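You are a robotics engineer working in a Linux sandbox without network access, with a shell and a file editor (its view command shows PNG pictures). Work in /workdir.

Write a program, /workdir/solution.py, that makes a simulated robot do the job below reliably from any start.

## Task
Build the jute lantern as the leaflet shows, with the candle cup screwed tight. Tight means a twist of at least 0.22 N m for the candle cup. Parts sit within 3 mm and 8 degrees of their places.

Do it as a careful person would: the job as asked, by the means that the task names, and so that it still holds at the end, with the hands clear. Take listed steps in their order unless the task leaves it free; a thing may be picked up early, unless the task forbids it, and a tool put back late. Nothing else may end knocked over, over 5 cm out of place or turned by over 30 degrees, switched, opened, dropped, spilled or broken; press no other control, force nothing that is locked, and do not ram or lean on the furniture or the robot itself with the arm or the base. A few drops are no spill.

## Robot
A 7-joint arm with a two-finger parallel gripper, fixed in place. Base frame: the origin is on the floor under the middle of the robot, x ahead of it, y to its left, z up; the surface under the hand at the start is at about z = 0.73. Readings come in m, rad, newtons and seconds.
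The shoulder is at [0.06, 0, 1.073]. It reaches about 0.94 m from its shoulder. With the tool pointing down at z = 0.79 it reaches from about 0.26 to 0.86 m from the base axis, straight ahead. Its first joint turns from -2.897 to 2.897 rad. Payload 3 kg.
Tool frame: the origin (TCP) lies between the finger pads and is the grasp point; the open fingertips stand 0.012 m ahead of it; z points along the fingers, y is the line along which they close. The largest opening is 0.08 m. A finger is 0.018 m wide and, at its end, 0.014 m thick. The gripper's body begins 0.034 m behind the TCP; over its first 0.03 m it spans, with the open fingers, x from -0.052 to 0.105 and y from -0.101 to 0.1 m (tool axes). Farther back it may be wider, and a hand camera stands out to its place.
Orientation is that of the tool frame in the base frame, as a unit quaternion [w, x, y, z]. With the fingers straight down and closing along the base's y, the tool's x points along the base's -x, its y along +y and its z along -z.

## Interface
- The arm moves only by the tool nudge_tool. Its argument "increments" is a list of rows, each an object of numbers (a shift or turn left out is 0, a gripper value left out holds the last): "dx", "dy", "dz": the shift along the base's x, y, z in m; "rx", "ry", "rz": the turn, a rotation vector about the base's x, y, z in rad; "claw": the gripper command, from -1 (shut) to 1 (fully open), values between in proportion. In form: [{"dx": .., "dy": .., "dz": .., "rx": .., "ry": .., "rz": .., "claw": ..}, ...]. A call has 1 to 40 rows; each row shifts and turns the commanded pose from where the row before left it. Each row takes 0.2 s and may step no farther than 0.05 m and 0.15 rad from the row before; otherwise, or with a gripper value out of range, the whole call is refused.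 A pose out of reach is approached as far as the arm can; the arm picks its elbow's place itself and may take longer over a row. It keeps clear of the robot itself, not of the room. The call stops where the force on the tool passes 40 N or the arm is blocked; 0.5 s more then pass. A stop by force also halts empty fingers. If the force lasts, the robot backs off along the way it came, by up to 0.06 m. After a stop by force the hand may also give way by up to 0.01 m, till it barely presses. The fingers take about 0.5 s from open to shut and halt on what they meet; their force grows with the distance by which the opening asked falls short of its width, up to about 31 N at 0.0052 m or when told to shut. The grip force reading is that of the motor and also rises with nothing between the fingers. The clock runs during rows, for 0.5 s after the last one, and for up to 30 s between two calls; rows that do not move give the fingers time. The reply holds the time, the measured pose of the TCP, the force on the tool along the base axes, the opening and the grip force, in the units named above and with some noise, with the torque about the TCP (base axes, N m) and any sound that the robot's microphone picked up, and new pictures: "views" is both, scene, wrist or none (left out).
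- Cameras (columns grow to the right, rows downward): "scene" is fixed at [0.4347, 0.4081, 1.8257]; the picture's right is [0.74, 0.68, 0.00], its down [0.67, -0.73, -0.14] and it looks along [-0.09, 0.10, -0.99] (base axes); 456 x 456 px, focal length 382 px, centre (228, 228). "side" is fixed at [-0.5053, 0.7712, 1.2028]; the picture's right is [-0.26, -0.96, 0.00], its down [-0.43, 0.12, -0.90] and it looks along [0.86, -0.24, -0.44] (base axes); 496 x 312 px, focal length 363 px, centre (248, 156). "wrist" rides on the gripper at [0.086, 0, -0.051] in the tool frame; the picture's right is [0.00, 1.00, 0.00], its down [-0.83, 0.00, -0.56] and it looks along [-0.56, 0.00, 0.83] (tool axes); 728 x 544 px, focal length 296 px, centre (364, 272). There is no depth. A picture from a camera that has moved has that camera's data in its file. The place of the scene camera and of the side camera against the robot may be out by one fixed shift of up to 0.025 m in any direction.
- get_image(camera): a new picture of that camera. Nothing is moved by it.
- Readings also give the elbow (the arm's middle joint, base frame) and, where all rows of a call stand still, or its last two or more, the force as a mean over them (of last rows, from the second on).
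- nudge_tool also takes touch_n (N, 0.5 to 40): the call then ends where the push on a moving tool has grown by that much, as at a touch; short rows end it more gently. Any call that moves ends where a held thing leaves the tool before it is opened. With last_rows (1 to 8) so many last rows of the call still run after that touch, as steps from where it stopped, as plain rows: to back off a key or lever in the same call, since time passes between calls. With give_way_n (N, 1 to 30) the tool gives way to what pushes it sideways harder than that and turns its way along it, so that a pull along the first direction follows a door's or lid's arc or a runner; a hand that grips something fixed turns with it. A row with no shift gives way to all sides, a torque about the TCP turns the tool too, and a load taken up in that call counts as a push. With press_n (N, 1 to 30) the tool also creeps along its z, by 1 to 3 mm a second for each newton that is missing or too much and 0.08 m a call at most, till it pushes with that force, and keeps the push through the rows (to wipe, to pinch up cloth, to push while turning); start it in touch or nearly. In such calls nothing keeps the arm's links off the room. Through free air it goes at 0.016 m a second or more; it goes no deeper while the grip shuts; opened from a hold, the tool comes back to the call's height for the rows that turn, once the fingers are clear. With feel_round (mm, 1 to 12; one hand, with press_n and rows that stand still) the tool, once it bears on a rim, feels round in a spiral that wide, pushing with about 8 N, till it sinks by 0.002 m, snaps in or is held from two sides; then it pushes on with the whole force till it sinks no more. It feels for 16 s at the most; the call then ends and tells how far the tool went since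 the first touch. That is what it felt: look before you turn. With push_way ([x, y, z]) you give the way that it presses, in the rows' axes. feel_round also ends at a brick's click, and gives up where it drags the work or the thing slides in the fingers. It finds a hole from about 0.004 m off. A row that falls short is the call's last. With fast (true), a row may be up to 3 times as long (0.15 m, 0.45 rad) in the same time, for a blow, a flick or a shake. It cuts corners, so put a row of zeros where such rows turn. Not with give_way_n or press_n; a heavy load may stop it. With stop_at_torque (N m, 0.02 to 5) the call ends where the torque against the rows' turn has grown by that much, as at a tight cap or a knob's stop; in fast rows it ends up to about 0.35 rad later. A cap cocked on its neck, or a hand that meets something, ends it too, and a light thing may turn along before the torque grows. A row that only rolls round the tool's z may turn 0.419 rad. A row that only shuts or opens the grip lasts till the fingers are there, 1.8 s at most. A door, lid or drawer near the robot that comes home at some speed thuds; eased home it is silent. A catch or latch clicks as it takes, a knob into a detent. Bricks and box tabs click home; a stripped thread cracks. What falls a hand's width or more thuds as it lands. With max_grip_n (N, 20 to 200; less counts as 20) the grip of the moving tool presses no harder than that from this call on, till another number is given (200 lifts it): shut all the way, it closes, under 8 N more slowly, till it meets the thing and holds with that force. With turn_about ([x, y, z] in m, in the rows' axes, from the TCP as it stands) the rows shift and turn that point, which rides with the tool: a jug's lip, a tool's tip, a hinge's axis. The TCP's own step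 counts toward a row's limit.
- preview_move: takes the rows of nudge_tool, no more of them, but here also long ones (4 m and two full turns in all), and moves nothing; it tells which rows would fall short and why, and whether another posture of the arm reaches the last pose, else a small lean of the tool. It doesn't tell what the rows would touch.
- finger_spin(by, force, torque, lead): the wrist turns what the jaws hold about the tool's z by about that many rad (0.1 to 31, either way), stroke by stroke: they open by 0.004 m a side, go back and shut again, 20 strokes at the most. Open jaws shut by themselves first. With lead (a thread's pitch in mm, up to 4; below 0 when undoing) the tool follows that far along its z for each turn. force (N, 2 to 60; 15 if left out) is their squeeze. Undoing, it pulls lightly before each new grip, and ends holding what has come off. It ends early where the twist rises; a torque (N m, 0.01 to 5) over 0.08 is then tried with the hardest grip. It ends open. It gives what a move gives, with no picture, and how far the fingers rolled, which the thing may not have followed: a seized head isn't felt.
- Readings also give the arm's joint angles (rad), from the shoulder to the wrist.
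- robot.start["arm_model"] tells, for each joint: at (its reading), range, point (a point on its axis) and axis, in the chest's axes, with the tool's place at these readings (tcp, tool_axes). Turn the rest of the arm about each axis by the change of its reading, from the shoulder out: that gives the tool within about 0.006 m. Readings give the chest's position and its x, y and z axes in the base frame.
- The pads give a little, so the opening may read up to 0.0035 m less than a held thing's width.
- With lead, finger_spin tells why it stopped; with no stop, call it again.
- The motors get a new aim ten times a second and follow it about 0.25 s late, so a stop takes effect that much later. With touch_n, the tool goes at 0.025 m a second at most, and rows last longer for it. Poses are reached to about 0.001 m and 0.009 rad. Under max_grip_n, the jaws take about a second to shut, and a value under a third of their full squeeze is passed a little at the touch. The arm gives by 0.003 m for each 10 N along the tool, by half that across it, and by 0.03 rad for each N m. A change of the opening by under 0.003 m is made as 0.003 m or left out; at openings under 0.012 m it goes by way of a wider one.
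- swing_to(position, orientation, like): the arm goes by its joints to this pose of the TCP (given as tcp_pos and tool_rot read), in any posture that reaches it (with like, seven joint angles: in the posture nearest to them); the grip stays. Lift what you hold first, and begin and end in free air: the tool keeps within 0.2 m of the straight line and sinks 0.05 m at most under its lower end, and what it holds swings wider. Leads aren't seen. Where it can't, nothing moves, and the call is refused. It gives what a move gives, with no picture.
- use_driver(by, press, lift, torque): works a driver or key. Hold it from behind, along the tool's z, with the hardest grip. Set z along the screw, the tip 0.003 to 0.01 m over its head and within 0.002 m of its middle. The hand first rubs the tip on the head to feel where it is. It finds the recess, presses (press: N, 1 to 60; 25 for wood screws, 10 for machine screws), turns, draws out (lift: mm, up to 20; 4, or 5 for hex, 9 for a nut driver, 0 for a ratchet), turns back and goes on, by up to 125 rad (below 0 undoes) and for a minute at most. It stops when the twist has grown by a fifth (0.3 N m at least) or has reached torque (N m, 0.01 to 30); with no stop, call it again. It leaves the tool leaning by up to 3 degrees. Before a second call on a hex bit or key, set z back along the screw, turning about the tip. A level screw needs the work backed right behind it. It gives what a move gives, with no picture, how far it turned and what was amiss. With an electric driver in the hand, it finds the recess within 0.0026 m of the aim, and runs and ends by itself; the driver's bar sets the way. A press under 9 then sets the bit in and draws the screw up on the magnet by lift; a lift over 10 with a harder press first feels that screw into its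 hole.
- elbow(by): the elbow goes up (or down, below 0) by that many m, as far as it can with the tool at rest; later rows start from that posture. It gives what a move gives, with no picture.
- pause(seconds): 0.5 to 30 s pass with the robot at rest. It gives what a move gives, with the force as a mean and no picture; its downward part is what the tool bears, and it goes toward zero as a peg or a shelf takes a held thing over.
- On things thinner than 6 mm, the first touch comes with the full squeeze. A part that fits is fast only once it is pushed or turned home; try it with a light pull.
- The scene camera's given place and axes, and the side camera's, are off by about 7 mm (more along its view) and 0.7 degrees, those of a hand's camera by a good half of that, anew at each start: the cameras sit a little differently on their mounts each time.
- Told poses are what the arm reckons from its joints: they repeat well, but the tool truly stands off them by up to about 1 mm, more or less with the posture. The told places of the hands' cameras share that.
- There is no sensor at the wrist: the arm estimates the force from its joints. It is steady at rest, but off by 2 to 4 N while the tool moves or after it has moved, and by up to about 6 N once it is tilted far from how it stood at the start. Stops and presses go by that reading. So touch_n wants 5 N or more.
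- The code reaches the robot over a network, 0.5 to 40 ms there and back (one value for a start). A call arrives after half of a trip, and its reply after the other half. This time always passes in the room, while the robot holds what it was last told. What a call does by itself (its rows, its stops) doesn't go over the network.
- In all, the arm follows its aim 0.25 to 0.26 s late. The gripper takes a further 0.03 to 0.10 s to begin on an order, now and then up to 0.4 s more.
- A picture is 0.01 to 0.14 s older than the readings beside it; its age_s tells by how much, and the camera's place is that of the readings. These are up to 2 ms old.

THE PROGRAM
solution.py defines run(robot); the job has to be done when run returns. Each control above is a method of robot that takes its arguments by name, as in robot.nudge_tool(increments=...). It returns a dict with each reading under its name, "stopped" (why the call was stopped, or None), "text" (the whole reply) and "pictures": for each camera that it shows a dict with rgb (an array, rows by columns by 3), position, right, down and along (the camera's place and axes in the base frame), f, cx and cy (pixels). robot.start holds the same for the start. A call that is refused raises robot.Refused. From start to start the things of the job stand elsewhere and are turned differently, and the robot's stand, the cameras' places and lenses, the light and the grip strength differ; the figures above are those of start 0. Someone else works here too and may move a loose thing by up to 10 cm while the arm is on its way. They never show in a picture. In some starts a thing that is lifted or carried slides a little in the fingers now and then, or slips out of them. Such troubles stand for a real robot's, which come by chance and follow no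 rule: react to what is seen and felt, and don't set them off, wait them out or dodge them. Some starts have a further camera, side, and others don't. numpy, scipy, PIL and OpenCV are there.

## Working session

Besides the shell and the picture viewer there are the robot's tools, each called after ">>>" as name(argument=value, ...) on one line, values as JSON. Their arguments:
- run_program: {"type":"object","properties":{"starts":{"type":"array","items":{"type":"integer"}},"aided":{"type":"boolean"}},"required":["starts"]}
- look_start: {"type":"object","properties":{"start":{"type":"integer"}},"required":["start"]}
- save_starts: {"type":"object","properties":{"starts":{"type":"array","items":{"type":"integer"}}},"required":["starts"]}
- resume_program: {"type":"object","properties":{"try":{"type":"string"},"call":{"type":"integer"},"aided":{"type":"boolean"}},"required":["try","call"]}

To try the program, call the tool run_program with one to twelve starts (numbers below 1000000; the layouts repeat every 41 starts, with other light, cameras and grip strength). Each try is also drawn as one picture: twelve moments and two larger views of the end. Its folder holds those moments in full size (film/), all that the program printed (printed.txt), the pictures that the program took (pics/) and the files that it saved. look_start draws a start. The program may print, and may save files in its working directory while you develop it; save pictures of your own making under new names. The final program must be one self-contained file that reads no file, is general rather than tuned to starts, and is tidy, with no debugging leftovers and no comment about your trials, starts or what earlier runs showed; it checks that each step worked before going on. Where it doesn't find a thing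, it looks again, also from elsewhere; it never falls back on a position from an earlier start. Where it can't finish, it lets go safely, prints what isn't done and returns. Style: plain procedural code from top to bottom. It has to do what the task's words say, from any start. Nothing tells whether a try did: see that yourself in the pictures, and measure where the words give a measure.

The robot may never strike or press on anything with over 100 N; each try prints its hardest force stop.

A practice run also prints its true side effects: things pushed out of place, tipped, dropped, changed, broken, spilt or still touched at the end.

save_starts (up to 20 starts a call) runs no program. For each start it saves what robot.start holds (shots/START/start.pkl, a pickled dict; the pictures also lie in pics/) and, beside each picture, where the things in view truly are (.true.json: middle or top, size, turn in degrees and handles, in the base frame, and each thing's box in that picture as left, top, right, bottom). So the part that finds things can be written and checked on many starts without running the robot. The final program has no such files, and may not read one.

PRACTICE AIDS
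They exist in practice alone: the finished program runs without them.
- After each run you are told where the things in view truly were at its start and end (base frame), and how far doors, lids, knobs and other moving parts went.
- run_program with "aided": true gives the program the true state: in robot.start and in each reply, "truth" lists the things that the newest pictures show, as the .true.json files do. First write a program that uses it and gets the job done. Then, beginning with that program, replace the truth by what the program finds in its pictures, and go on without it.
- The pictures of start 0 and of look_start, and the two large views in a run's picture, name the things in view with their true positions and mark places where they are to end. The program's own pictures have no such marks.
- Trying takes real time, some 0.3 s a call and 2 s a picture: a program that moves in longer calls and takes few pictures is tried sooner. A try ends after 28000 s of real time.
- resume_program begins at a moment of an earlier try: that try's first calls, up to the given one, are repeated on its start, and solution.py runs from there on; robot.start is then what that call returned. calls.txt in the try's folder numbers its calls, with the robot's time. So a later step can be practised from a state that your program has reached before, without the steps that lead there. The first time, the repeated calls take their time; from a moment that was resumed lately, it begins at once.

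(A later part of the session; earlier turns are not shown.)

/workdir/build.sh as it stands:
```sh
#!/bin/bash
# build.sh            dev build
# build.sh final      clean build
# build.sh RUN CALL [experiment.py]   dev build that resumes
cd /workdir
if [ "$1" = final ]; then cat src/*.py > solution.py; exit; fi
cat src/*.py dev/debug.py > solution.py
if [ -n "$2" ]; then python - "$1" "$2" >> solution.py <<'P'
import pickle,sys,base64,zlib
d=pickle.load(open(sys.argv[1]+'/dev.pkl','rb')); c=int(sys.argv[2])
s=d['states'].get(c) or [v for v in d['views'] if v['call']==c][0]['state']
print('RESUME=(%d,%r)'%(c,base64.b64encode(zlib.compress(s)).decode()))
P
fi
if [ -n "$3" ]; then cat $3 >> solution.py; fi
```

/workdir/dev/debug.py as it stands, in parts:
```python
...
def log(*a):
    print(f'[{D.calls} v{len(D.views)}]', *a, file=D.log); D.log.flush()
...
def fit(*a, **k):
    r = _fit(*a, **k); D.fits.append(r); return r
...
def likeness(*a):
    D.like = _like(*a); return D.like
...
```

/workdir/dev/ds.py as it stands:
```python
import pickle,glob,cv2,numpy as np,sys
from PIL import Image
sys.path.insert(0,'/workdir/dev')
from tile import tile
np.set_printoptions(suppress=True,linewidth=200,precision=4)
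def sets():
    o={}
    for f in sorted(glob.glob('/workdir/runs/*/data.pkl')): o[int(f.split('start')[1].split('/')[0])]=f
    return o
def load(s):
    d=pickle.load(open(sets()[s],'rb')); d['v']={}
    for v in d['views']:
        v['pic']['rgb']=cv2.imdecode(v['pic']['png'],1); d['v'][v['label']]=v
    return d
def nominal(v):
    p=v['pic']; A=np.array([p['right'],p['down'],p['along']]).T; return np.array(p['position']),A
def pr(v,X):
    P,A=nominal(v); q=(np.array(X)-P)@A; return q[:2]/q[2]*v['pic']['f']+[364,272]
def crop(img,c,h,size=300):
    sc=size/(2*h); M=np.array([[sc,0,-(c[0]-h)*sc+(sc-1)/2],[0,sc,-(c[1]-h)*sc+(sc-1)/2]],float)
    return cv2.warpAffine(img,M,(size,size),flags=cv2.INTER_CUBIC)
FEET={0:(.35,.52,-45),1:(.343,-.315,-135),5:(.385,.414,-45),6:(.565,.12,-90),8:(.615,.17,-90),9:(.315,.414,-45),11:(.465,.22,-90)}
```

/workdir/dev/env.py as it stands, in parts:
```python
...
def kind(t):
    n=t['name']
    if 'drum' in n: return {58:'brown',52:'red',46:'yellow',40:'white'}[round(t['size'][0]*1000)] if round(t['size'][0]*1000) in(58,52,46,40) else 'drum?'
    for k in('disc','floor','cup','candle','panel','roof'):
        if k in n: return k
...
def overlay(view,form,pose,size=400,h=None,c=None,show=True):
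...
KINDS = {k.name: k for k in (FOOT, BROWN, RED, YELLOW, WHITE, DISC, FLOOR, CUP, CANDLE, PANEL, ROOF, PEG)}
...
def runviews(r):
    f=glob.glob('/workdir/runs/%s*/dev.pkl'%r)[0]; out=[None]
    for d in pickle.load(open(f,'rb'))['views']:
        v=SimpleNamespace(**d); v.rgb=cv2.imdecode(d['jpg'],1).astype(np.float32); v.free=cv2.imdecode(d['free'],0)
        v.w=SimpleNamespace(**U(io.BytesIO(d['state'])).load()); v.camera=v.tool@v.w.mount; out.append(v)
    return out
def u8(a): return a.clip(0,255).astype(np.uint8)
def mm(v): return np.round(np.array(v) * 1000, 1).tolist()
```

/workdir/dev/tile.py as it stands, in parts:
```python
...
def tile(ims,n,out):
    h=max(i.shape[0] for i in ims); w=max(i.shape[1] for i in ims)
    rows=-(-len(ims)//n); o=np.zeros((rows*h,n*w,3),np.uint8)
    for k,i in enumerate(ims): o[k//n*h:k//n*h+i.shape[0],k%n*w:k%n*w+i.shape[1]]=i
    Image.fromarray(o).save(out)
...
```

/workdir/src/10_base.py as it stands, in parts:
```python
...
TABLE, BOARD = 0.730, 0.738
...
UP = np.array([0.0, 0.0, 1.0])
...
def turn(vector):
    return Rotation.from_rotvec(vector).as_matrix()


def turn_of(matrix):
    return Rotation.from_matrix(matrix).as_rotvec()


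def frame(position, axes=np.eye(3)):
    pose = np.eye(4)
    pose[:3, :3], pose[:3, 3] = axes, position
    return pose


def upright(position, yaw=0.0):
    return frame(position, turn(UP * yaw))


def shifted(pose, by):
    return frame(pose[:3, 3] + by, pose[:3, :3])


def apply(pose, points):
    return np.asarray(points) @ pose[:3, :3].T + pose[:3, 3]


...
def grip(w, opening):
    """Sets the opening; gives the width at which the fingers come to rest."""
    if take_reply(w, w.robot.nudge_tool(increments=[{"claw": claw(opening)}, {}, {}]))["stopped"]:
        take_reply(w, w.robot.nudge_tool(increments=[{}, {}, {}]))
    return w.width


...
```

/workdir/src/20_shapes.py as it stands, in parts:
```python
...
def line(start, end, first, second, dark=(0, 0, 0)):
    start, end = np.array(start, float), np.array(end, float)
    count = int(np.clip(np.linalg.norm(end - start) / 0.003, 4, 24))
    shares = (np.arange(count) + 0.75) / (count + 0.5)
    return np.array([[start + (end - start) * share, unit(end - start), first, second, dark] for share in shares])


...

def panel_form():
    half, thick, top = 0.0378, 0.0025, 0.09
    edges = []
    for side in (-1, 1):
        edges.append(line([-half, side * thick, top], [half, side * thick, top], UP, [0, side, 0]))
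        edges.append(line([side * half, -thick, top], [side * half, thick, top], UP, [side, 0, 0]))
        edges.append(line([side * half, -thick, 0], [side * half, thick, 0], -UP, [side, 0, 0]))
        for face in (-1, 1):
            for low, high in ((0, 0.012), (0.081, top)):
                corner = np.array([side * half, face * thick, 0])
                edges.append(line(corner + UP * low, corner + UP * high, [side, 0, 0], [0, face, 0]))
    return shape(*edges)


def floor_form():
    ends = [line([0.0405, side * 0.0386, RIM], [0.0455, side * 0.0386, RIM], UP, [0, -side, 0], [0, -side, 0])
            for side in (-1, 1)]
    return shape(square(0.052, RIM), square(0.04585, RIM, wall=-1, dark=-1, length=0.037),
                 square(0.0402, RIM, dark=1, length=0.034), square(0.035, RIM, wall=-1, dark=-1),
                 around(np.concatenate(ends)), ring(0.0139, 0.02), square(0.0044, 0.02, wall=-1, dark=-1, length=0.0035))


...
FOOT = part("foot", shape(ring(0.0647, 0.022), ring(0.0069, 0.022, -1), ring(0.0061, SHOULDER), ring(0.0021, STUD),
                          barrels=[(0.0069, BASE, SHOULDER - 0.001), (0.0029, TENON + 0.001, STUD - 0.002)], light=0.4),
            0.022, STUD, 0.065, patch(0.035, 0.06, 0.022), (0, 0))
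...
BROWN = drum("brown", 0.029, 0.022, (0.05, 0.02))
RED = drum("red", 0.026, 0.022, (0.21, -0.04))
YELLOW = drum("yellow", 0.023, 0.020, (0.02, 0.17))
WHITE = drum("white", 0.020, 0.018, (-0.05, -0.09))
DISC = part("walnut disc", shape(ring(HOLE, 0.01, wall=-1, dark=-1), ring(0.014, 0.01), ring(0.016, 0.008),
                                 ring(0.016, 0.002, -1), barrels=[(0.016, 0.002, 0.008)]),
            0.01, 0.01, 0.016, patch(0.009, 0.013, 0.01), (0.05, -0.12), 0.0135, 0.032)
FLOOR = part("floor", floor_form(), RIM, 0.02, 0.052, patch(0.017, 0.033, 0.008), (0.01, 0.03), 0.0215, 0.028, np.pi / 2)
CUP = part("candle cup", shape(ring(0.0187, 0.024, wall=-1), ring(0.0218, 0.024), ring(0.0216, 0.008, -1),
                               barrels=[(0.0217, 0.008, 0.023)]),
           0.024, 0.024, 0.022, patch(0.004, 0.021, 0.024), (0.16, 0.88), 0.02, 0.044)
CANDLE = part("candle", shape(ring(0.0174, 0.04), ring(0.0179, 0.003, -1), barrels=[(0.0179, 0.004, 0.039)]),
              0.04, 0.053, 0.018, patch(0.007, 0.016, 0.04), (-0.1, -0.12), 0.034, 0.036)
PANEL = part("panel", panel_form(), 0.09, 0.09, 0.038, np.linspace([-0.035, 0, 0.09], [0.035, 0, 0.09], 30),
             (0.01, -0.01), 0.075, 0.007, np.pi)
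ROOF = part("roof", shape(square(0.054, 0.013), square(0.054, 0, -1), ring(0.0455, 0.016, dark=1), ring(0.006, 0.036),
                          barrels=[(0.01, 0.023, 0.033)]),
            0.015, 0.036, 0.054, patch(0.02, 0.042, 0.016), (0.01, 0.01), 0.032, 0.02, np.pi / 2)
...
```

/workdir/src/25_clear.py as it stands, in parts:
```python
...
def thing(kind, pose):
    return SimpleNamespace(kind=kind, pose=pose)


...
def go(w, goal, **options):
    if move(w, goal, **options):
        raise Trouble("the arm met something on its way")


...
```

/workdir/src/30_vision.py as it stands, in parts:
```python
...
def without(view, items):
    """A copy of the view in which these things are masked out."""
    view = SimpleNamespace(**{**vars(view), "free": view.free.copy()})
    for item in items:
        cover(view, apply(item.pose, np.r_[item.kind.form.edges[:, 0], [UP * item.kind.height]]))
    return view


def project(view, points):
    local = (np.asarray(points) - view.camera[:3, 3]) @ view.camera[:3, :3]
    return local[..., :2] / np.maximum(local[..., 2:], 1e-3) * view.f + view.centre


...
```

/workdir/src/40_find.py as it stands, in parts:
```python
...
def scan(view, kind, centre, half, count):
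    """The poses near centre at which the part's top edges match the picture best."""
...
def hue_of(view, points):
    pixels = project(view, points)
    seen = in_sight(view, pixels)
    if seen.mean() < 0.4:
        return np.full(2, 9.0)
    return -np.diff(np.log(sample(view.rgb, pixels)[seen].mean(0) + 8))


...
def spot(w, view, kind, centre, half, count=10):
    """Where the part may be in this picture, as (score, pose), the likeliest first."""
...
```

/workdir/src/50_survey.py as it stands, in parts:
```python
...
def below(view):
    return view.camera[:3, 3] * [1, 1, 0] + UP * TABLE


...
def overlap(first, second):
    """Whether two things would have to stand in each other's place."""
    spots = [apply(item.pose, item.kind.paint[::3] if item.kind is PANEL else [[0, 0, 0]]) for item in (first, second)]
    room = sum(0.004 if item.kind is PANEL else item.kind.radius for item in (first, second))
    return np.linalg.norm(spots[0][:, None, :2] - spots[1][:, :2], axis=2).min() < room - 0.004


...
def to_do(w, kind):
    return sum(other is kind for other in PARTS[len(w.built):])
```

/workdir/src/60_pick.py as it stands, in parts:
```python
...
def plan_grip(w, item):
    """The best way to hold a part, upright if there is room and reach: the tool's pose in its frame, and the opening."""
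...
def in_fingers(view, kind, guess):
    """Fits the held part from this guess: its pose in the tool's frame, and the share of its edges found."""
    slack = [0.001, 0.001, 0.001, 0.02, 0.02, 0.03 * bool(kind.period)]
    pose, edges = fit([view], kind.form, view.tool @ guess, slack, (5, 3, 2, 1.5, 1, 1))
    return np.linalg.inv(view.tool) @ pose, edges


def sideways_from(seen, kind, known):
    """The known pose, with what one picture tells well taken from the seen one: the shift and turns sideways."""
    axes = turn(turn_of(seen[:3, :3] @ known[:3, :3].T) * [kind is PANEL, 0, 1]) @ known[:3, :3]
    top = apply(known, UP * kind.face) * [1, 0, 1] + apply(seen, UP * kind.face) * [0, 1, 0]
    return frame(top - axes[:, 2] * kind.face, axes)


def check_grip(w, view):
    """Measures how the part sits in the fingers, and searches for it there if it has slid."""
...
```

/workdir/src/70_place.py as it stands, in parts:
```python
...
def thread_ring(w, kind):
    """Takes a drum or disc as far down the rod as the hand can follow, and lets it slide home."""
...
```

View /workdir/v/a.png

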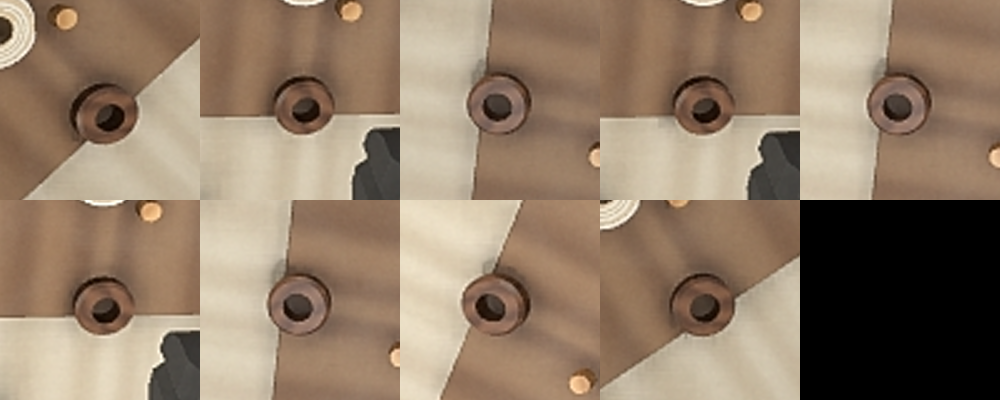

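>>> resume_program(try="027_start0", call=37, aided=true)

```text
start 0: the program ran to its end; ended at 114 s after 32 calls; force stops 0; side effects: none; picture: runs/028_start0/film.png
truly, at the start (base frame, m): wound drum middle [0.239, 0.776, 0.749], turned 48.0 degrees; walnut disc middle [-0.041, 0.732, 0.743], turned -51.0 degrees; wound drum middle [0.028, 0.759, 0.749], turned 159.0 degrees; walnut disc middle [0.059, 0.654, 0.743], turned -139.0 degrees; wound drum middle [0.181, 0.723, 0.748], turned 85.0 degrees; walnut disc middle [0.122, 0.611, 0.743], turned -121.0 degrees; wound drum middle [0.211, 0.649, 0.747], turned -84.0 degrees; slotted lantern floor middle [0.441, 0.324, 0.748], turned 122.0 degrees; battery candle middle [0.66, 0.203, 0.764], turned 144.0 degrees; wound shade panel middle [0.548, 0.4, 0.783], turned -45.0 degrees; wound shade panel middle [0.583, 0.435, 0.783], turned -45.0 degrees; wound shade panel middle [0.647, 0.301, 0.783], turned -45.0 degrees; wound shade panel middle [0.682, 0.336, 0.783], turned -45.0 degrees; lantern roof middle [0.55, 0.111, 0.755], turned -45.0 degrees; candle cup middle [0.507, 0.237, 0.75], turned -12.0 degrees; shade board middle [0.537, 0.29, 0.739], turned -45.0 degrees
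truly, at the end (base frame, m): wound drum middle [0.24, 0.775, 0.749], turned 46.0 degrees; walnut disc middle [-0.041, 0.732, 0.743], turned -51.0 degrees; wound drum middle [0.028, 0.759, 0.749], turned 159.0 degrees; walnut disc middle [0.059, 0.654, 0.743], turned -139.0 degrees; wound drum middle [0.181, 0.723, 0.748], turned 85.0 degrees; walnut disc middle [0.122, 0.611, 0.743], turned -121.0 degrees; wound drum middle [0.211, 0.649, 0.747], turned -84.0 degrees; slotted lantern floor middle [0.441, 0.324, 0.748], turned 122.0 degrees; battery candle middle [0.66, 0.203, 0.764], turned 144.0 degrees; wound shade panel middle [0.548, 0.4, 0.783], turned -45.0 degrees; wound shade panel middle [0.583, 0.435, 0.783], turned -45.0 degrees; wound shade panel middle [0.647, 0.301, 0.783], turned -45.0 degrees; wound shade panel middle [0.682, 0.336, 0.783], turned -45.0 degrees; lantern roof middle [0.55, 0.111, 0.755], turned -45.0 degrees; candle cup middle [0.507, 0.237, 0.75], turned -12.0 degrees; drum board middle [0.117, 0.717, 0.737], turned -47.0 degrees
```

```bash
cd /workdir && cut -c1-150 runs/028_start0/log.txt; cat > /tmp/a.py <<'E'
exec(open('/workdir/dev/env.py').read())
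V=runviews('027_start4'); v=V[19]; w=v.w; P=np.array([.397,.609,BOARD])
print(v.by,mm(v.tool[:3,3]),project(v,P),[mm(i.pose[:3,3]) for i in w.loose if i.kind is DISC])
p,e=fit([v],DISC.form,upright(P),[0.003, 0.003, 0.001, 0.03, 0.03, 0],(2,1.5,1)); print(e,likeness(w,v,DISC,p),hue_of(v,apply(p,DISC.paint))-w.hue,[mm(c[:3,3]) for c in scan(v,DISC,P,.02,3)])
W=runviews('028_start0')
ims=[crop(u8(v.rgb),project(v,P),110,330)]+[crop(u8(x.rgb),np.array([364,310]),150,330) for x in (W[1],W[2],W[3],W[5],W[9])]
tile(ims,3,'v/a.png')
E
python /tmp/a.py
```

```text
[40 v0] 0.064 None 63.8 0.1 [238.0, 774.3, 760.2] [1.3, 1.4, 0.1]
[41 v0] 0.06 None 60.0 0.0 [238.0, 774.3, 760.2] [1.2, 1.4, 0.1]
[42 v0] 0.056 None 55.9 0.3 [238.1, 774.4, 760.4] [1.6, 1.4, 0.1]
[44 v1]   stop stopped in row 3: the held thing left the tool; the commande [0.2382, 0.7744, 0.7607] [1.7, 1.3, 0.4] 0.0498
[45 v1] 0.052 None 49.8 23.1 [238.1, 774.4, 760.6] [1.7, 1.4, 0.3]
[47 v2] 0.048 None 50.9 16.2 [238.1, 774.4, 760.6] [0.7, 2.0, -0.3]
[48 v2] 0.044 None 49.4 26.8 [238.2, 774.4, 760.6] [0.8, 1.7, -0.2]
[50 v3] 0.04 None 49.4 27.3 [238.1, 774.4, 760.6] [1.0, 1.7, -0.1]
[51 v3] open None 74.5 0.0 [238.1, 774.4, 760.6] [0.7, 1.9, -0.2]
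[53 v4]   stop stopped in row 3: the held thing left the tool; the commande [0.2383, 0.7743, 0.7608] [0.7, 1.8, -0.3] 0.0498
[54 v4] 0.052 None 49.8 22.4 [238.4, 774.3, 760.8] [0.7, 2.0, -0.3]
[56 v5] 0.074 None 73.7 0.2 [238.4, 774.3, 760.8] [0.8, 1.7, -0.1]
[58 v6] 0.046 None 49.8 19.7 [238.5, 774.3, 761.0] [0.7, 1.9, 0.1]
[60 v7] 0.074 None 74.1 0.0 [238.5, 774.3, 761.0] [1.1, 1.7, -0.3]
[62 v8] 0.0 None 49.0 29.2 [238.7, 774.4, 761.2] [1.2, 1.2, 1.3]
[67 v10] ('free', 0.06) None 60.0 0.0 [237.8, 774.7, 820.4] [1.5, 0.9, 0.6]
[68 v10] ('free', 0.052) None 52.1 0.0 [237.8, 774.7, 820.4] [1.5, 0.7, 0.5]
[69 v10] ('free', 0.046) None 46.0 0.0 [237.8, 774.7, 820.4] [1.4, 0.9, 0.7]
examine [383.7, 667.8, 804.9] [361.6597 159.1198] [[397.1, 609.1, 737.2], [427.9, 405.1, 736.8], [377.0, 416.0, 736.6]]
0.6916217747678776 0.19469582294230714 [ 0.1633 -0.0187] [[398.0, 608.0, 738.0], [416.0, 628.0, 738.0], [412.0, 591.0, 738.0]]
```

View /workdir/v/a.png

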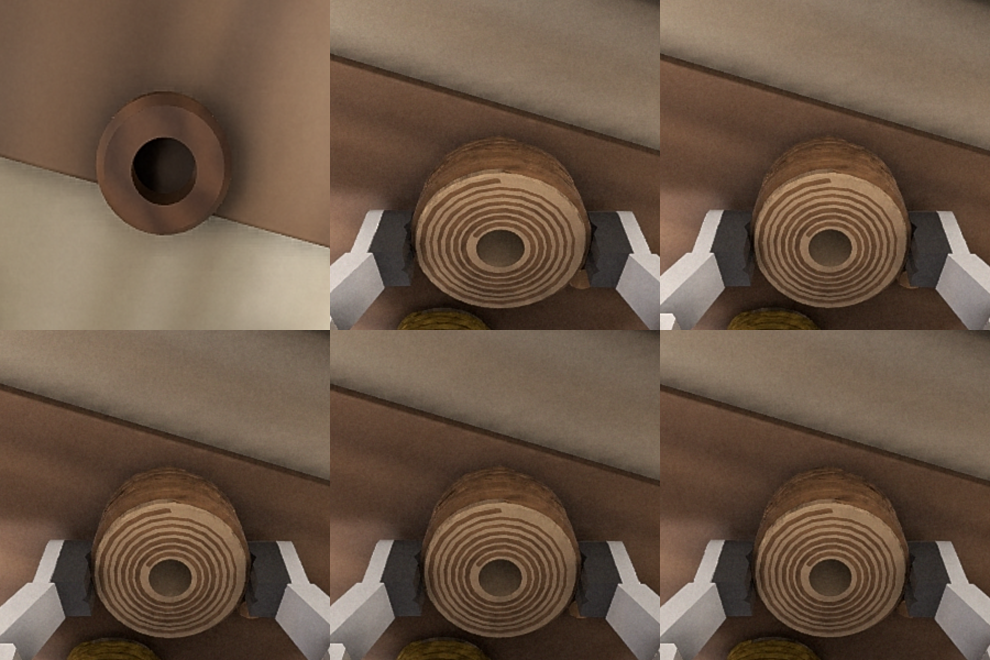

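```bash
cd /workdir && cat > /tmp/exp.py <<'E'
def experiment(w):
    item=next(i for i in w.loose if i.kind is BROWN); item.pose=upright([.239,.776,.738]); kind=BROWN
    hold,opening=plan_grip(w,item); goal=item.pose@hold
    go(w, shifted(goal, UP * 0.02), step=0.01); go(w,goal,step=.003)
    def show(n): log(n, w.reply['stopped'] and w.reply['stopped'][:45], mm(w.width), w.reply['finger_force'], mm(w.tool[:3,3]), w.reply['force'])
    for o in (.055,.074,.054,.074,.053,.074,.051,.074,.050,.074,.049,.074):
        grip(w,o)
        if o<.07: show(o)
    go(w, shifted(goal, UP * 0.06), step=0.01)
    BROWN.give=1.0; BROWN.width=0.053
    _g=globals()['plan_grip']
    def pg(w,i):
        h,o=_g(w,i); return h,0.074
    globals()['plan_grip']=pg
    thread_ring(w,BROWN)
E
./build.sh runs/027_start0 37 /tmp/exp.py; cat > /tmp/a.py <<'E'
exec(open('/workdir/dev/env.py').read())
# hues of every kind in examine views
from collections import defaultdict
H=defaultdict(list)
for r in ('020','021','022','026_start2','026_start3','026_start7','027_start3','027_start4','027_start5'):
    V=runviews(r)
    for a,b in zip(V[1:],V[2:]):
        if a.by=='examine' and b.by=='examine':
            it=min(b.w.loose,key=lambda i:np.hypot(*(i.pose[:2,3]-b.tool[:2,3])))
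            for v in (a,b): H[it.kind.name].append(hue_of(v,apply(it.pose,it.kind.paint))-v.w.hue)
for k,h in H.items():
    h=np.array([x for x in h if abs(x[0])<5]); K=KINDS[k]; m=np.linalg.norm(h-K.hue,axis=1)
    print(k,len(h),'model',K.hue,'min',h.min(0).round(2),'med',np.median(h,0).round(2),'max',h.max(0).round(2),'like',np.sort(np.exp(-(m/(0.09+0.3*np.linalg.norm(K.hue)))**3))[:4].round(2))
E
python /tmp/a.py
```

```text
brown drum 26 model [0.05 0.02] min [ 0.04 -0.  ] med [0.07 0.04] max [0.09 0.06] like [0.84 0.94 0.95 0.95]
walnut disc 44 model [ 0.05 -0.12] min [-0.05 -0.16] med [ 0.11 -0.07] max [ 0.16 -0.03] like [0.3  0.31 0.31 0.34]
red drum 14 model [ 0.21 -0.04] min [ 0.19 -0.09] med [ 0.23 -0.03] max [ 0.27 -0.01] like [0.91 0.97 0.97 0.98]
yellow drum 16 model [0.02 0.17] min [0.   0.13] med [0.03 0.2 ] max [0.07 0.23] like [0.89 0.91 0.93 0.93]
white drum 12 model [-0.05 -0.09] min [-0.06 -0.11] med [-0.02 -0.08] max [-0.01 -0.06] like [0.94 0.95 0.95 0.96]
floor 18 model [0.01 0.03] min [-0.02 -0.03] med [0.03 0.03] max [0.04 0.05] like [0.74 0.88 0.89 0.93]
candle cup 12 model [0.16 0.88] min [0.07 0.15] med [0.15 0.86] max [0.29 1.03] like [0.   0.52 0.85 0.88]
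candle 8 model [-0.1  -0.12] min [-0.13 -0.17] med [-0.08 -0.1 ] max [-0.07 -0.09] like [0.95 0.97 0.98 0.98]
panel 36 model [ 0.01 -0.01] min [-0.01 -0.07] med [ 0.02 -0.01] max [0.05 0.02] like [0.75 0.89 0.92 0.92]
roof 8 model [0.01 0.01] min [-0.02 -0.03] med [0.01 0.  ] max [0.04 0.02] like [0.87 0.89 0.93 0.96]
```

>>> resume_program(try="027_start0", call=37, aided=true)

```text
start 0: the program ran to its end; ended at 128 s after 35 calls; force stops 0; side effects: jl brown is still touched; picture: runs/029_start0/film.png
truly, at the start (base frame, m): wound drum middle [0.239, 0.776, 0.749], turned 48.0 degrees; walnut disc middle [-0.041, 0.732, 0.743], turned -51.0 degrees; wound drum middle [0.028, 0.759, 0.749], turned 159.0 degrees; walnut disc middle [0.059, 0.654, 0.743], turned -139.0 degrees; wound drum middle [0.181, 0.723, 0.748], turned 85.0 degrees; walnut disc middle [0.122, 0.611, 0.743], turned -121.0 degrees; wound drum middle [0.211, 0.649, 0.747], turned -84.0 degrees; slotted lantern floor middle [0.441, 0.324, 0.748], turned 122.0 degrees; battery candle middle [0.66, 0.203, 0.764], turned 144.0 degrees; wound shade panel middle [0.548, 0.4, 0.783], turned -45.0 degrees; wound shade panel middle [0.583, 0.435, 0.783], turned -45.0 degrees; wound shade panel middle [0.647, 0.301, 0.783], turned -45.0 degrees; wound shade panel middle [0.682, 0.336, 0.783], turned -45.0 degrees; lantern roof middle [0.55, 0.111, 0.755], turned -45.0 degrees; candle cup middle [0.507, 0.237, 0.75], turned -12.0 degrees; shade board middle [0.537, 0.29, 0.739], turned -45.0 degrees
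truly, at the end (base frame, m): wound drum middle [0.349, 0.52, 0.896], turned -90.0 degrees; walnut disc middle [-0.041, 0.732, 0.743], turned -51.0 degrees; wound drum middle [0.028, 0.759, 0.749], turned 159.0 degrees; walnut disc middle [0.059, 0.654, 0.743], turned -139.0 degrees; wound drum middle [0.181, 0.723, 0.748], turned 85.0 degrees; walnut disc middle [0.122, 0.611, 0.743], turned -121.0 degrees; wound drum middle [0.211, 0.649, 0.747], turned -84.0 degrees; slotted lantern floor middle [0.441, 0.324, 0.748], turned 122.0 degrees; battery candle middle [0.66, 0.203, 0.764], turned 144.0 degrees; wound shade panel middle [0.548, 0.4, 0.783], turned -45.0 degrees; wound shade panel middle [0.583, 0.435, 0.783], turned -45.0 degrees; wound shade panel middle [0.647, 0.301, 0.783], turned -45.0 degrees; wound shade panel middle [0.682, 0.336, 0.783], turned -45.0 degrees; lantern roof middle [0.55, 0.111, 0.755], turned -45.0 degrees; candle cup middle [0.507, 0.237, 0.75], turned -12.0 degrees; lantern foot middle [0.35, 0.52, 0.813], turned -45.0 degrees
ame} caught on the top of the rod")
<run_path>.Trouble: the brown drum caught on the top of the rod
```

```bash
cd /workdir && cut -c1-170 runs/029_start0/log.txt
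```

```text
[40 v0] 0.055 None 55.5 1.1 [238.3, 773.9, 760.9] [1.8, 1.6, 0.2]
[42 v0] 0.054 None 54.7 2.8 [238.3, 773.9, 761.0] [1.6, 1.4, 0.3]
[44 v0]   stop stopped in row 3: the held thing left the tool; the commande [0.2378, 0.7747, 0.7603] [1.5, 0.9, 0.0] 0.0532
[45 v0] 0.053 None 54.0 4.1 [237.5, 774.8, 760.3] [1.4, 1.5, -1.1]
[47 v0] 0.051 None 52.1 8.3 [237.6, 774.8, 760.5] [1.2, 1.2, -1.0]
[49 v0] 0.05 None 51.7 11.3 [237.6, 774.8, 760.8] [0.9, 1.4, -0.9]
[51 v0] 0.049 None 51.3 12.2 [237.8, 775.0, 760.8] [1.1, 0.5, 1.5]
[57 v2] examine brown drum e=0.78 at [238.7, 776.1, 736.9] lean 0.0 err [-0.3, 0.1, -1.1] yaw -0.0 pitch 11 open 0.074 wrist 2.0 room 14.199999809265137
[63 v3] pick e=0.39 bias [0.1, 0.5, -0.1] width 49.0 f 29.8 inhand [-3.0, -0.2, 22.5] j [ 1.   1.2  0.6  1.1 -0.8  0.8 -2.5]
[69 v5] check_grip e=0.37 n=1 slide [0.1, -0.3, 2.2] twist [0.5 0.6 0.1] err [0.8, -0.0, -0.6] yaw 0.0
[69 v5] locate e=0.60 top [349.7, 520.3, 885.9] moved [-0.2, 0.6, 0.2] yaw -0.0 lean [-0.04 -0.01]
[72 v5]   stop  [0.3486, 0.5222, 0.9095] [1.6, 1.0, 1.9] 0.0486
[72 v5] ame} caught on the top of the rod")
<run_path>.Trouble: the brown drum caught on the top of the rod
```

```bash
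cd /workdir && sed -i 's/(0.05, -0.12), 0.0135/(0.07, -0.11), 0.0135/' src/20_shapes.py && cat > /tmp/a.py <<'E'
exec(open('/workdir/dev/env.py').read())
from multiprocessing import Pool
def one(r):
    V=runviews(r); views=V[9:13]; w=views[-1].w; out=[r]; items=[]
    for kind in (FLOOR, ROOF, CUP, RED, YELLOW, CANDLE, WHITE, BROWN, PANEL, DISC):
        count = to_do(w, kind); bare = [without(view, items) for view in views]
        poses = [pose for view in bare for score, pose in spot(w, view, kind, below(view) + UP * (BOARD - TABLE), 0.25, 7 + 3 * count) if score > 0.12]
        got=[];s=[]
        for score, pose in sorted((judge(w, bare, kind, pose) for pose in poses), key=lambda entry: -entry[0]):
            if score>.1 and not any(overlap(thing(kind,pose),o) or np.hypot(*(pose-o.pose)[:2,3])<.012 for o in [thing(FOOT,w.foot)]+items+got): got.append(thing(kind,pose)); s.append(score)
        items+=got[:count]
        out.append(kind.name.split()[0 if 'drum' in kind.name else -1][:3]+' '+' '.join('%d'%(100*x) for x in s[:count])+('|%d'%(100*s[count]) if len(s)>count else ''))
    return ', '.join(out)
with Pool(2) as p: print('\n'.join(p.map(one,['020','026_start2','026_start7','027_start0','027_start3','027_start4','027_start5'])))
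E
python /tmp/a.py; grep -A4 "===== 1[2-5]" runs/027_start5/log.txt | grep -c . ; grep -B32 "TROUBLE in insert" runs/027_start5/log.txt | cut -c1-175 | sed -n '1,12p;30,33p'; grep -h "draw_tight\|finger_spin.*twist\|measure_tenon" runs/027*/log.txt | cut -c1-150
```

```text
020, flo 70|16, roo 58|17, cup 64, red 39|11, yel 53, can 79|33, whi 42|19, bro 72|24, pan 61 53 52 34|22, dis 60 60 21|19
026_start2, flo 78, roo 50|15, cup 75, red 62|10, yel 52, can 69|24, whi 49|14, bro 52|25, pan 73 70 40 22|15, dis 51 50 36|21
026_start7, flo 91|26, roo 70|18, cup 80, red 85|18, yel 67|23, can 71|49, whi 68|19, bro 80|35, pan 77 66 64 56|52, dis 76 72 59|25
027_start0, flo 90, roo 61|20, cup 79, red 80|16, yel 66|19, can 66|49, whi 77|21, bro 80|37, pan 83 59 51 45|21, dis 75 71 70|22
027_start3, flo 91|21, roo 69|15, cup 74, red 80|19, yel 63|24, can 80|37, whi 65|15, bro 76|30, pan 81 77 73 50|22, dis 65 64 64|21
027_start4, flo 90|12, roo 70|13, cup 82, red 87|18, yel 60|38, can 77|49, whi 70|23, bro 82|34, pan 89 83 72 52|51, dis 79 78 53|20
027_start5, flo 95|28, roo 57|18, cup 77, red 91|20, yel 55|15, can 75|47, whi 74|34, bro 83|42, pan 79 62 57 46|45, dis 82 75 73|32
29
[445 v108] insert calls 3 off [-0.4, 0.1, 2.8] F [-1.8, 1.5, 3.0]
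[449 v109] is_seated True panel views 1 like 0.88 e=0.68 off [0.3, 0.9, 0.2] err [-0.2, -0.6, -0.6] yaw -0.5 t=841 real=1630
[449 v109] ===== 15 panel
[454 v111] examine panel e=0.77 at [728.5, 211.0, 737.6] lean 0.0 err [0.5, -0.0, -0.4] yaw -0.1 pitch 0 open 0.023 wrist 1.2 room 20.0
[460 v112] pick e=0.62 bias [-0.7, -0.0, -0.3] width 5.5 f 27.8 inhand [-0.7, -0.2, 75.3] j [ 0.1  0.8  0.3  1.6 -0.3  0.8 -1.9]
[466 v114] check_grip e=0.78 n=31 slide [1.1, -0.0, -0.0] twist [ 0.1 -5.6 -0.3] err [2.4, 1.9, -0.4] yaw -0.0
[466 v114] locate e=0.19 top [385.4, 413.7, 885.9] moved [0.0, 0.0, -0.1] yaw 31.3 lean [-0.13 -0.06]
[470 v114]   stop  [0.407, 0.3767, 0.9541] [0.0, 0.6, 2.5] 0.0055
[472 v114]   stop  [0.4069, 0.377, 0.9543] [0.3, 1.3, 2.4] 0.0055
[474 v114]   stop  [0.4072, 0.3758, 0.9543] [-1.2, 0.1, 1.9] 0.0055
[476 v114]   stop  [0.408, 0.3774, 0.9539] [-1.2, 0.9, 1.9] 0.0055
[478 v114]   stop  [0.4059, 0.3762, 0.9545] [-1.0, 0.2, 3.3] 0.0055
[514 v114]   stop  [0.4055, 0.3773, 0.9536] [-1.1, 0.0, 1.4] 0.0055
[516 v114]   stop  [0.4073, 0.3754, 0.9536] [0.6, 1.0, 2.1] 0.0055
[518 v114]   stop  [0.4085, 0.3781, 0.9532] [-0.5, 1.5, 1.6] 0.0055
[518 v114] TROUBLE in insert the panel does not go in last fit 0.19
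[389 v94] measure_tenon yaw 42.0 true -45.0
[453 v107] finger_spin {'by': 6.3, 'force': 20, 'torque': 0.3, 'lead': 1.0} the twist at the wrist rose to the torque asked for [0.3492, 0.4489, 0.906
[478 v117] draw_tight True turned 10.8 [('loor', 121.0), (' cup', 47.0), ('foot', -55.0)]
[265 v66] measure_tenon yaw 42.1 true -45.0
[331 v79] finger_spin {'by': 6.3, 'force': 20, 'torque': 0.3, 'lead': 1.0} the twist at the wrist rose to the torque asked for [0.3851, 0.4134, 0.9074
[348 v85] draw_tight True turned 10.8 [('loor', -58.0), (' cup', -62.0), ('foot', -56.0)]
```

```bash
cd /workdir && grep -h -A12 "===== 8 floor" runs/027_start[35]/log.txt | grep "insert\|is_seated\|stop" | cut -c1-140; grep -h "check_grip" runs/02[0267]*/log.txt | grep -v "n=1 " | cut -c1-150; cat > /tmp/a.py <<'E'
exec(open('/workdir/dev/env.py').read())
V=runviews('027_start5'); h=V[114].w.held; ims=[]
for i in (112,113,114):
    v=V[i]; s,e=in_fingers(v,PANEL,h.pose@np.linalg.inv(h.bias)); print(i,round(e,2),mm(s[:3,3]),np.degrees(turn_of(s[:3,:3]@h.pose[:3,:3].T)).round(1))
    im=overlay(v,PANEL.form,v.tool@s,660,h=150,c=np.array([364,290])); ims.append(im[:,190:470])
s,e=in_fingers(v,PANEL,frame([0,0,0],turn([0,-.1,0]))@h.pose); print(e,mm(s[:3,3]))
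ims.append(overlay(v,PANEL.form,v.tool@s,660,h=150,c=np.array([364,290]))[:,190:470])
cv2.imwrite('v/a.png',np.hstack(ims)[...,::-1])
E
python /tmp/a.py
```

```text
[412 v99]   stop  [0.35, 0.4493, 0.8879] [-0.5, -1.1, 1.2] 0.0274
[412 v99] insert calls 3 off [0.2, -0.1, 2.2] F [-0.5, -1.1, 1.2]
[416 v100] is_seated True floor views 1 like 0.99 e=0.90 off [0.3, 0.4, -0.6] err [-0.7, -0.0, 0.7] yaw 0.0 t=788 real=901
[288 v71]   stop  [0.3856, 0.4132, 0.8871] [-1.1, 1.6, 2.0] 0.0275
[288 v71] insert calls 3 off [0.4, -0.1, 1.6] F [-1.1, 1.6, 2.0]
[292 v72] is_seated True floor views 1 like 0.85 e=0.89 off [0.1, -0.0, -0.6] err [-0.6, -0.4, 0.9] yaw -0.9 t=483 real=577
[333 v26] check_grip e=0.52 n=31 slide [-0.4, -0.1, 0.3] twist [-0.  -0.1  0. ] err [-0.3, -0.4, -0.5] yaw -0.0
[376 v89] check_grip e=0.47 n=31 slide [-1.4, 0.1, 1.5] twist [0.2 1.  0. ] err [-0.2, -1.7, 0.3] yaw 0.0
[496 v122] check_grip e=0.61 n=31 slide [-3.0, 0.1, 2.6] twist [0.1 2.2 0. ] err [-0.5, -0.6, 1.2] yaw 0.0
[466 v114] check_grip e=0.78 n=31 slide [1.1, -0.0, -0.0] twist [ 0.1 -5.6 -0.3] err [2.4, 1.9, -0.4] yaw -0.0
112 0.65 [-1.5, -0.2, 74.9] [-0.   0.3  0. ]
113 0.55 [-1.1, -0.1, 75.0] [-0.   0.2  0.2]
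114 0.48 [-1.1, 0.4, 75.0] [0.  0.2 1.2]
0.7709211705799986 [-9.1, -0.4, 74.4]
```

View /workdir/v/a.png

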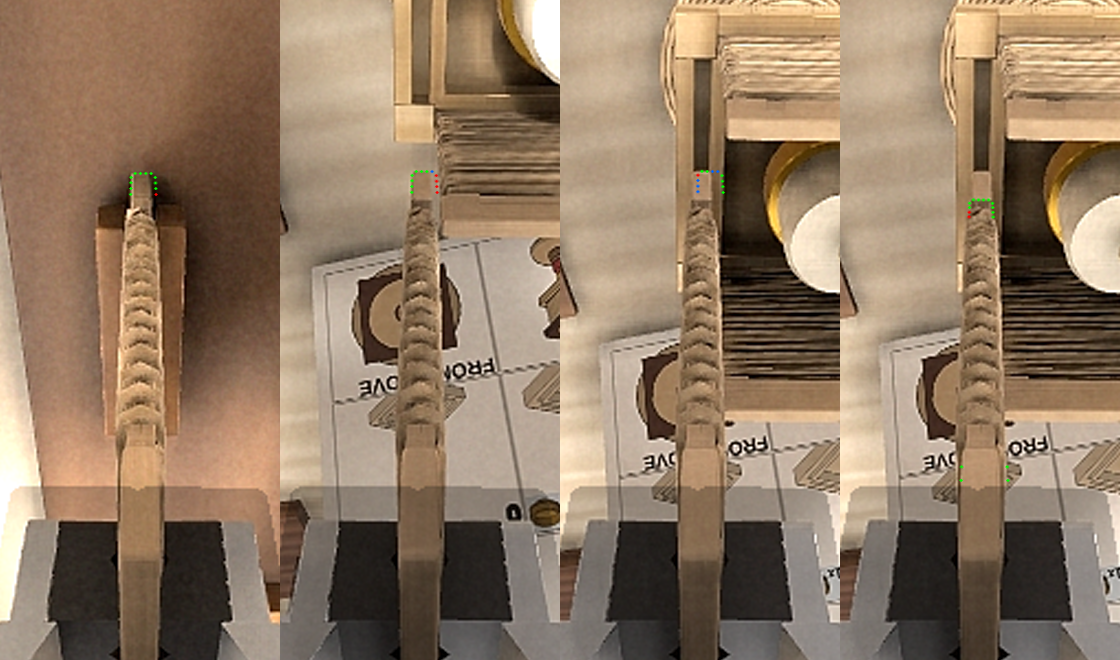

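```bash
cd /workdir && cat > /tmp/a.py <<'E'
exec(open('/workdir/dev/env.py').read())
ims=[]
def full(v): return SimpleNamespace(**{**vars(v),'free':np.full_like(v.free,255)})
for r in ('022','026_start2','027_start3','027_start5'):
    V=runviews(r)
    for i,v in enumerate(V):
        if v and v.by=='pick' and v.w.held.kind is PANEL and i+2<len(V):
            g=v.w.held.pose; s0,e0=in_fingers(full(v),PANEL,g); u=full(V[i+2]); s1,e1=in_fingers(u,PANEL,s0)
            al=[in_fingers(u,PANEL,frame([a,0,d],turn([0,t,0]))@s0) for d in np.arange(0,.013,.0025) for a,t in ((0, 0), (0.003, 0), (-0.003, 0), (0, 0.1), (0, -0.1))]
            far=[x for x in al if np.linalg.norm((x[0]-s1)[:3,3])>.002]; b=max(far,key=lambda x:x[1])
            print(r,i,'%.2f %.2f'%(e0,e1),mm((s0-g)[:3,3]),mm((s1-s0)[:3,3]),'rival %.2f'%b[1],mm((b[0]-s1)[:3,3]))
            if len(ims)<5 and i%2: ims.append(overlay(u,PANEL.form,u.tool@s1,720,h=180,c=np.array([364,365]))[:,260:460])
cv2.imwrite('v/a.png',np.hstack(ims)[...,::-1])
E
python /tmp/a.py
```

```text
022 30 0.43 0.52 [-0.4, -0.2, 0.1] [-0.0, -0.2, 0.2] rival 0.60 [-1.1, -0.2, 4.2]
022 36 0.45 0.58 [0.2, -0.5, 0.1] [-0.4, -0.5, 0.3] rival 0.55 [-2.1, 0.1, 0.7]
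022 42 0.51 0.56 [-0.4, -0.1, 0.1] [0.1, -0.9, 0.0] rival 0.57 [7.5, 0.6, 3.9]
022 48 0.42 0.60 [0.0, -0.3, 0.4] [0.2, 0.1, -0.0] rival 0.55 [-0.7, 0.1, 2.7]
026_start2 93 0.48 0.50 [-0.2, 0.3, -0.9] [-0.0, 0.1, 0.5] rival 0.58 [7.5, -0.8, 4.1]
026_start2 99 0.53 0.49 [-0.4, 0.1, 0.1] [0.1, 0.8, -0.0] rival 0.61 [7.6, -0.9, 4.6]
026_start2 105 0.57 0.54 [0.1, -0.2, -0.0] [-0.1, -0.3, 0.1] rival 0.58 [-2.8, -0.3, 5.1]
026_start2 111 0.49 0.54 [-0.0, 0.3, 0.0] [-0.2, -0.2, 0.1] rival 0.56 [7.7, 0.1, 3.8]
027_start3 126 0.59 0.58 [-0.9, 0.2, 0.3] [0.7, -0.6, -0.2] rival 0.67 [-1.4, 0.2, 5.0]
027_start3 132 0.54 0.53 [-0.1, -0.0, 0.9] [0.1, -0.3, 0.0] rival 0.67 [7.9, 0.3, 3.4]
027_start3 138 0.55 0.62 [-0.6, -0.1, 0.2] [0.2, -0.2, -0.5] rival 0.63 [-3.1, 0.1, 0.9]
027_start3 151 0.49 0.53 [-0.3, 0.1, 0.3] [-0.1, -0.2, -0.2] rival 0.68 [7.7, 0.7, 4.3]
027_start5 94 0.56 0.49 [-0.6, -0.2, -0.2] [0.3, -0.2, 0.5] rival 0.75 [2.8, -0.5, 7.5]
027_start5 100 0.56 0.51 [-0.5, -0.4, -0.3] [0.1, -0.2, -0.0] rival 0.72 [-3.9, 0.4, 9.4]
027_start5 106 0.50 0.51 [-0.7, 0.1, 0.1] [-0.0, 0.0, 0.1] rival 0.71 [-3.1, -0.3, 7.4]
027_start5 112 0.39 0.61 [-0.8, 0.1, -0.3] [0.5, -0.4, -0.3] rival 0.73 [-2.8, -0.1, 6.3]
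027_start5 123 0.36 0.48 [-0.3, 0.1, 0.2] [-0.3, -0.4, 0.1] rival 0.68 [-3.1, 0.4, 7.4]
```

View /workdir/v/a.png

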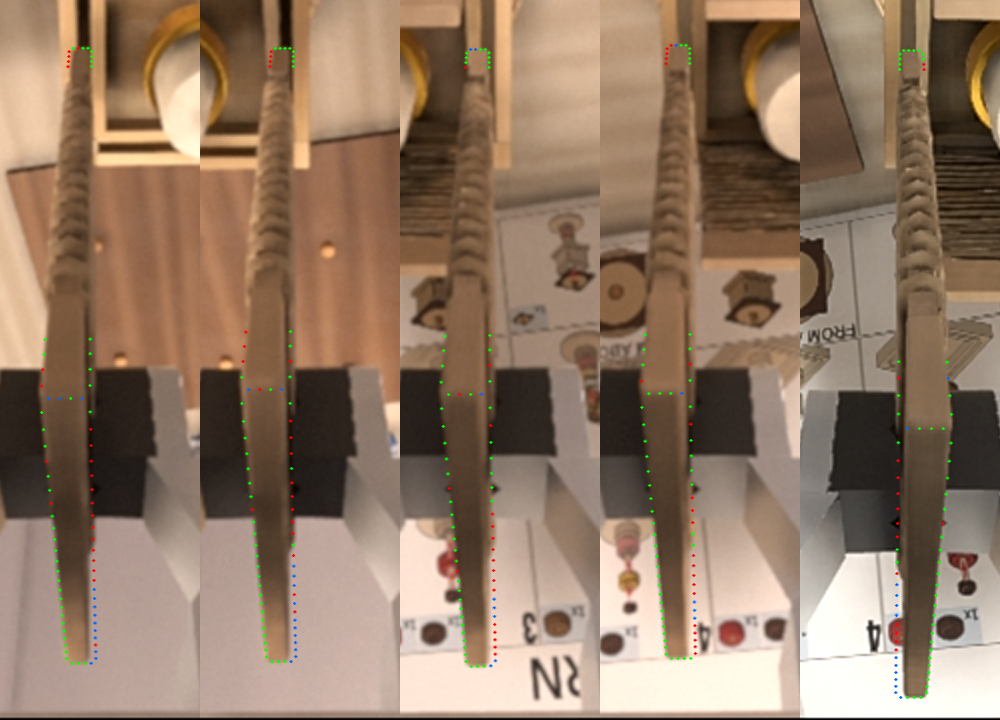

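```bash
cd /workdir && cat > /tmp/a.py <<'E'
exec(open('/workdir/dev/env.py').read())
import inspect
def full(v): return SimpleNamespace(**{**vars(v),'free':np.full_like(v.free,255)})
S=[]
for r in ('022','026_start2','027_start3','027_start5'):
    V=runviews(r); S+=[(full(v),full(V[i+2])) for i,v in enumerate(V) if v and v.by=='pick' and v.w.held.kind is PANEL and i+2<len(V)]
src=open('/workdir/src/20_shapes.py').read(); src=src[src.index('def panel_form'):src.index('def floor_form')]
for th in (.0019,.0021,.0023):
    exec(src.replace('0.0025',str(th))); PANEL.form=panel_form(); R=[]
    for v,u in S:
        g=v.w.held.pose; s0,e0=in_fingers(v,PANEL,g); s1,e1=in_fingers(u,PANEL,s0)
        al=[in_fingers(u,PANEL,frame([a,0,d],turn([0,t,0]))@s0) for d in np.arange(0,.013,.0025) for a,t in ((0, 0), (0.003, 0), (-0.003, 0), (0, 0.1), (0, -0.1))]
        b=max([x for x in al if np.linalg.norm((x[0]-s1)[:3,3])>.002],key=lambda x:x[1]); R.append([e0,e1,b[1]-e1,*((s0-g)[:3,3]*1000),*((s1-s0)[:3,3]*1000)])
    R=np.array(R); print(th,'mean',R.mean(0).round(2),'\n  sd',R.std(0).round(2),'max rival gain',R[:,2].max().round(2))
E
python /tmp/a.py
```

```text
0.0019 mean [ 0.55  0.64 -0.   -0.04 -0.16 -0.24 -0.07  0.01  0.18] 
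  sd [0.09 0.08 0.04 0.29 0.36 0.36 0.25 0.28 0.27] max rival gain 0.05
0.0021 mean [ 0.63  0.65  0.   -0.19 -0.15 -0.16  0.03 -0.01  0.17] 
  sd [0.11 0.1  0.04 0.33 0.36 0.35 0.19 0.26 0.39] max rival gain 0.09
0.0023 mean [ 0.55  0.58  0.06 -0.33 -0.07  0.02  0.06 -0.18  0.1 ] 
  sd [0.04 0.03 0.08 0.3  0.34 0.3  0.17 0.42 0.32] max rival gain 0.21
```

```bash
cd /workdir && python - <<'E'
def sub(f,a,b):
    s=open(f).read(); assert s.count(a)==1,(f,a,s.count(a)); open(f,'w').write(s.replace(a,b))
sub('src/20_shapes.py','0.0378, 0.0025, 0.09','0.0378, 0.002, 0.09')
sub('src/20_shapes.py','''        edges.append(line([side * half, -thick, top], [side * half, thick, top], UP, [side, 0, 0]))
        edges.append(line([side * half, -thick, 0], [side * half, thick, 0], -UP, [side, 0, 0]))
''','''        edges += [line([side * half, -thick, z], [side * half, thick, z], face, [side, 0, 0])
                  for z, face in ((top, UP), (0, -UP))] * 3
''')
sub('src/60_pick.py','''    slack = [0.001, 0.001, 0.001, 0.02, 0.02, 0.03 * bool(kind.period)]
''','''    if kind is PANEL:
        view = SimpleNamespace(**{**vars(view), "free": np.ones_like(view.free)})
    slack = [0.001, 0.001, 0.001, 0.02, 0.02, 0.03 * bool(kind.period)]
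''')
E
cat > /tmp/a.py <<'E'
exec(open('/workdir/dev/env.py').read())
from collections import defaultdict
from multiprocessing import Pool
def one(r):
    V=runviews(r); out=[]
    for i,v in enumerate(V):
        if v and v.by=='pick' and i+2<len(V) and V[i+2].by=='line_up':
            k=v.w.held.kind; g=v.w.held.pose; s,e=in_fingers(v,k,g); p=sideways_from(s,k,g); row=[]
            for ch in (frame([0,0,0]),frame([0,0,-.003]),frame([0,0,-.006]),frame([0,0,-.003],turn([0,.07,0]))):
                h=SimpleNamespace(kind=k,pose=ch@p,edges=e,bias=np.linalg.inv(s)@p); w=SimpleNamespace(held=h,mount=v.w.mount)
                try: check_grip(w,V[i+2]); d=(h.pose-p)[:3,3]*1000; row+=[np.hypot(*d[:2]),abs(d[2])]
                except Trouble: row+=[99,99]
            out.append(('drum' if 'drum' in k.name else k.name,row))
    return out
R=defaultdict(list)
with Pool(2) as p:
    for o in p.map(one,['020','022','026_start2','027_start3','027_start5','026_start7']):
        for k,row in o: R[k].append(row)
for k,r in R.items(): print(k[:10].ljust(10),len(r),'med',np.median(r,0).round(1),'max',np.max(r,0).round(1))
E
python /tmp/a.py
```

```text
floor      5 med [0.  0.  0.2 0.1 0.2 0.1 0.2 0.1] max [0.1 0.  0.2 0.2 0.2 0.2 0.3 0.2]
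candle cup 5 med [0.1 0.  0.3 0.2 0.2 0.2 0.4 0.3] max [0.3 0.  0.4 1.3 0.8 0.4 2.  2. ]
candle     4 med [0.1 0.  0.9 1.5 0.5 1.  1.4 2.8] max [0.1 0.  1.4 2.6 1.4 2.6 1.6 3.4]
panel      17 med [0.2 0.  0.6 0.6 1.1 0.9 5.3 3.2] max [0.5 0.  6.8 3.  6.8 4.7 5.4 3.2]
roof       4 med [0.2 0.  0.5 0.8 0.4 0.2 0.5 1.6] max [0.4 2.2 0.8 6.9 2.6 1.3 2.2 3.3]
drum       16 med [0.1 0.  0.7 1.3 0.7 0.9 1.4 1.1] max [0.4 0.  3.7 3.  5.1 6.3 2.4 2. ]
walnut dis 12 med [0.  0.  0.4 0.2 0.2 0.1 0.8 0.6] max [0.1 0.  0.8 0.6 0.8 0.6 2.  1.3]
```

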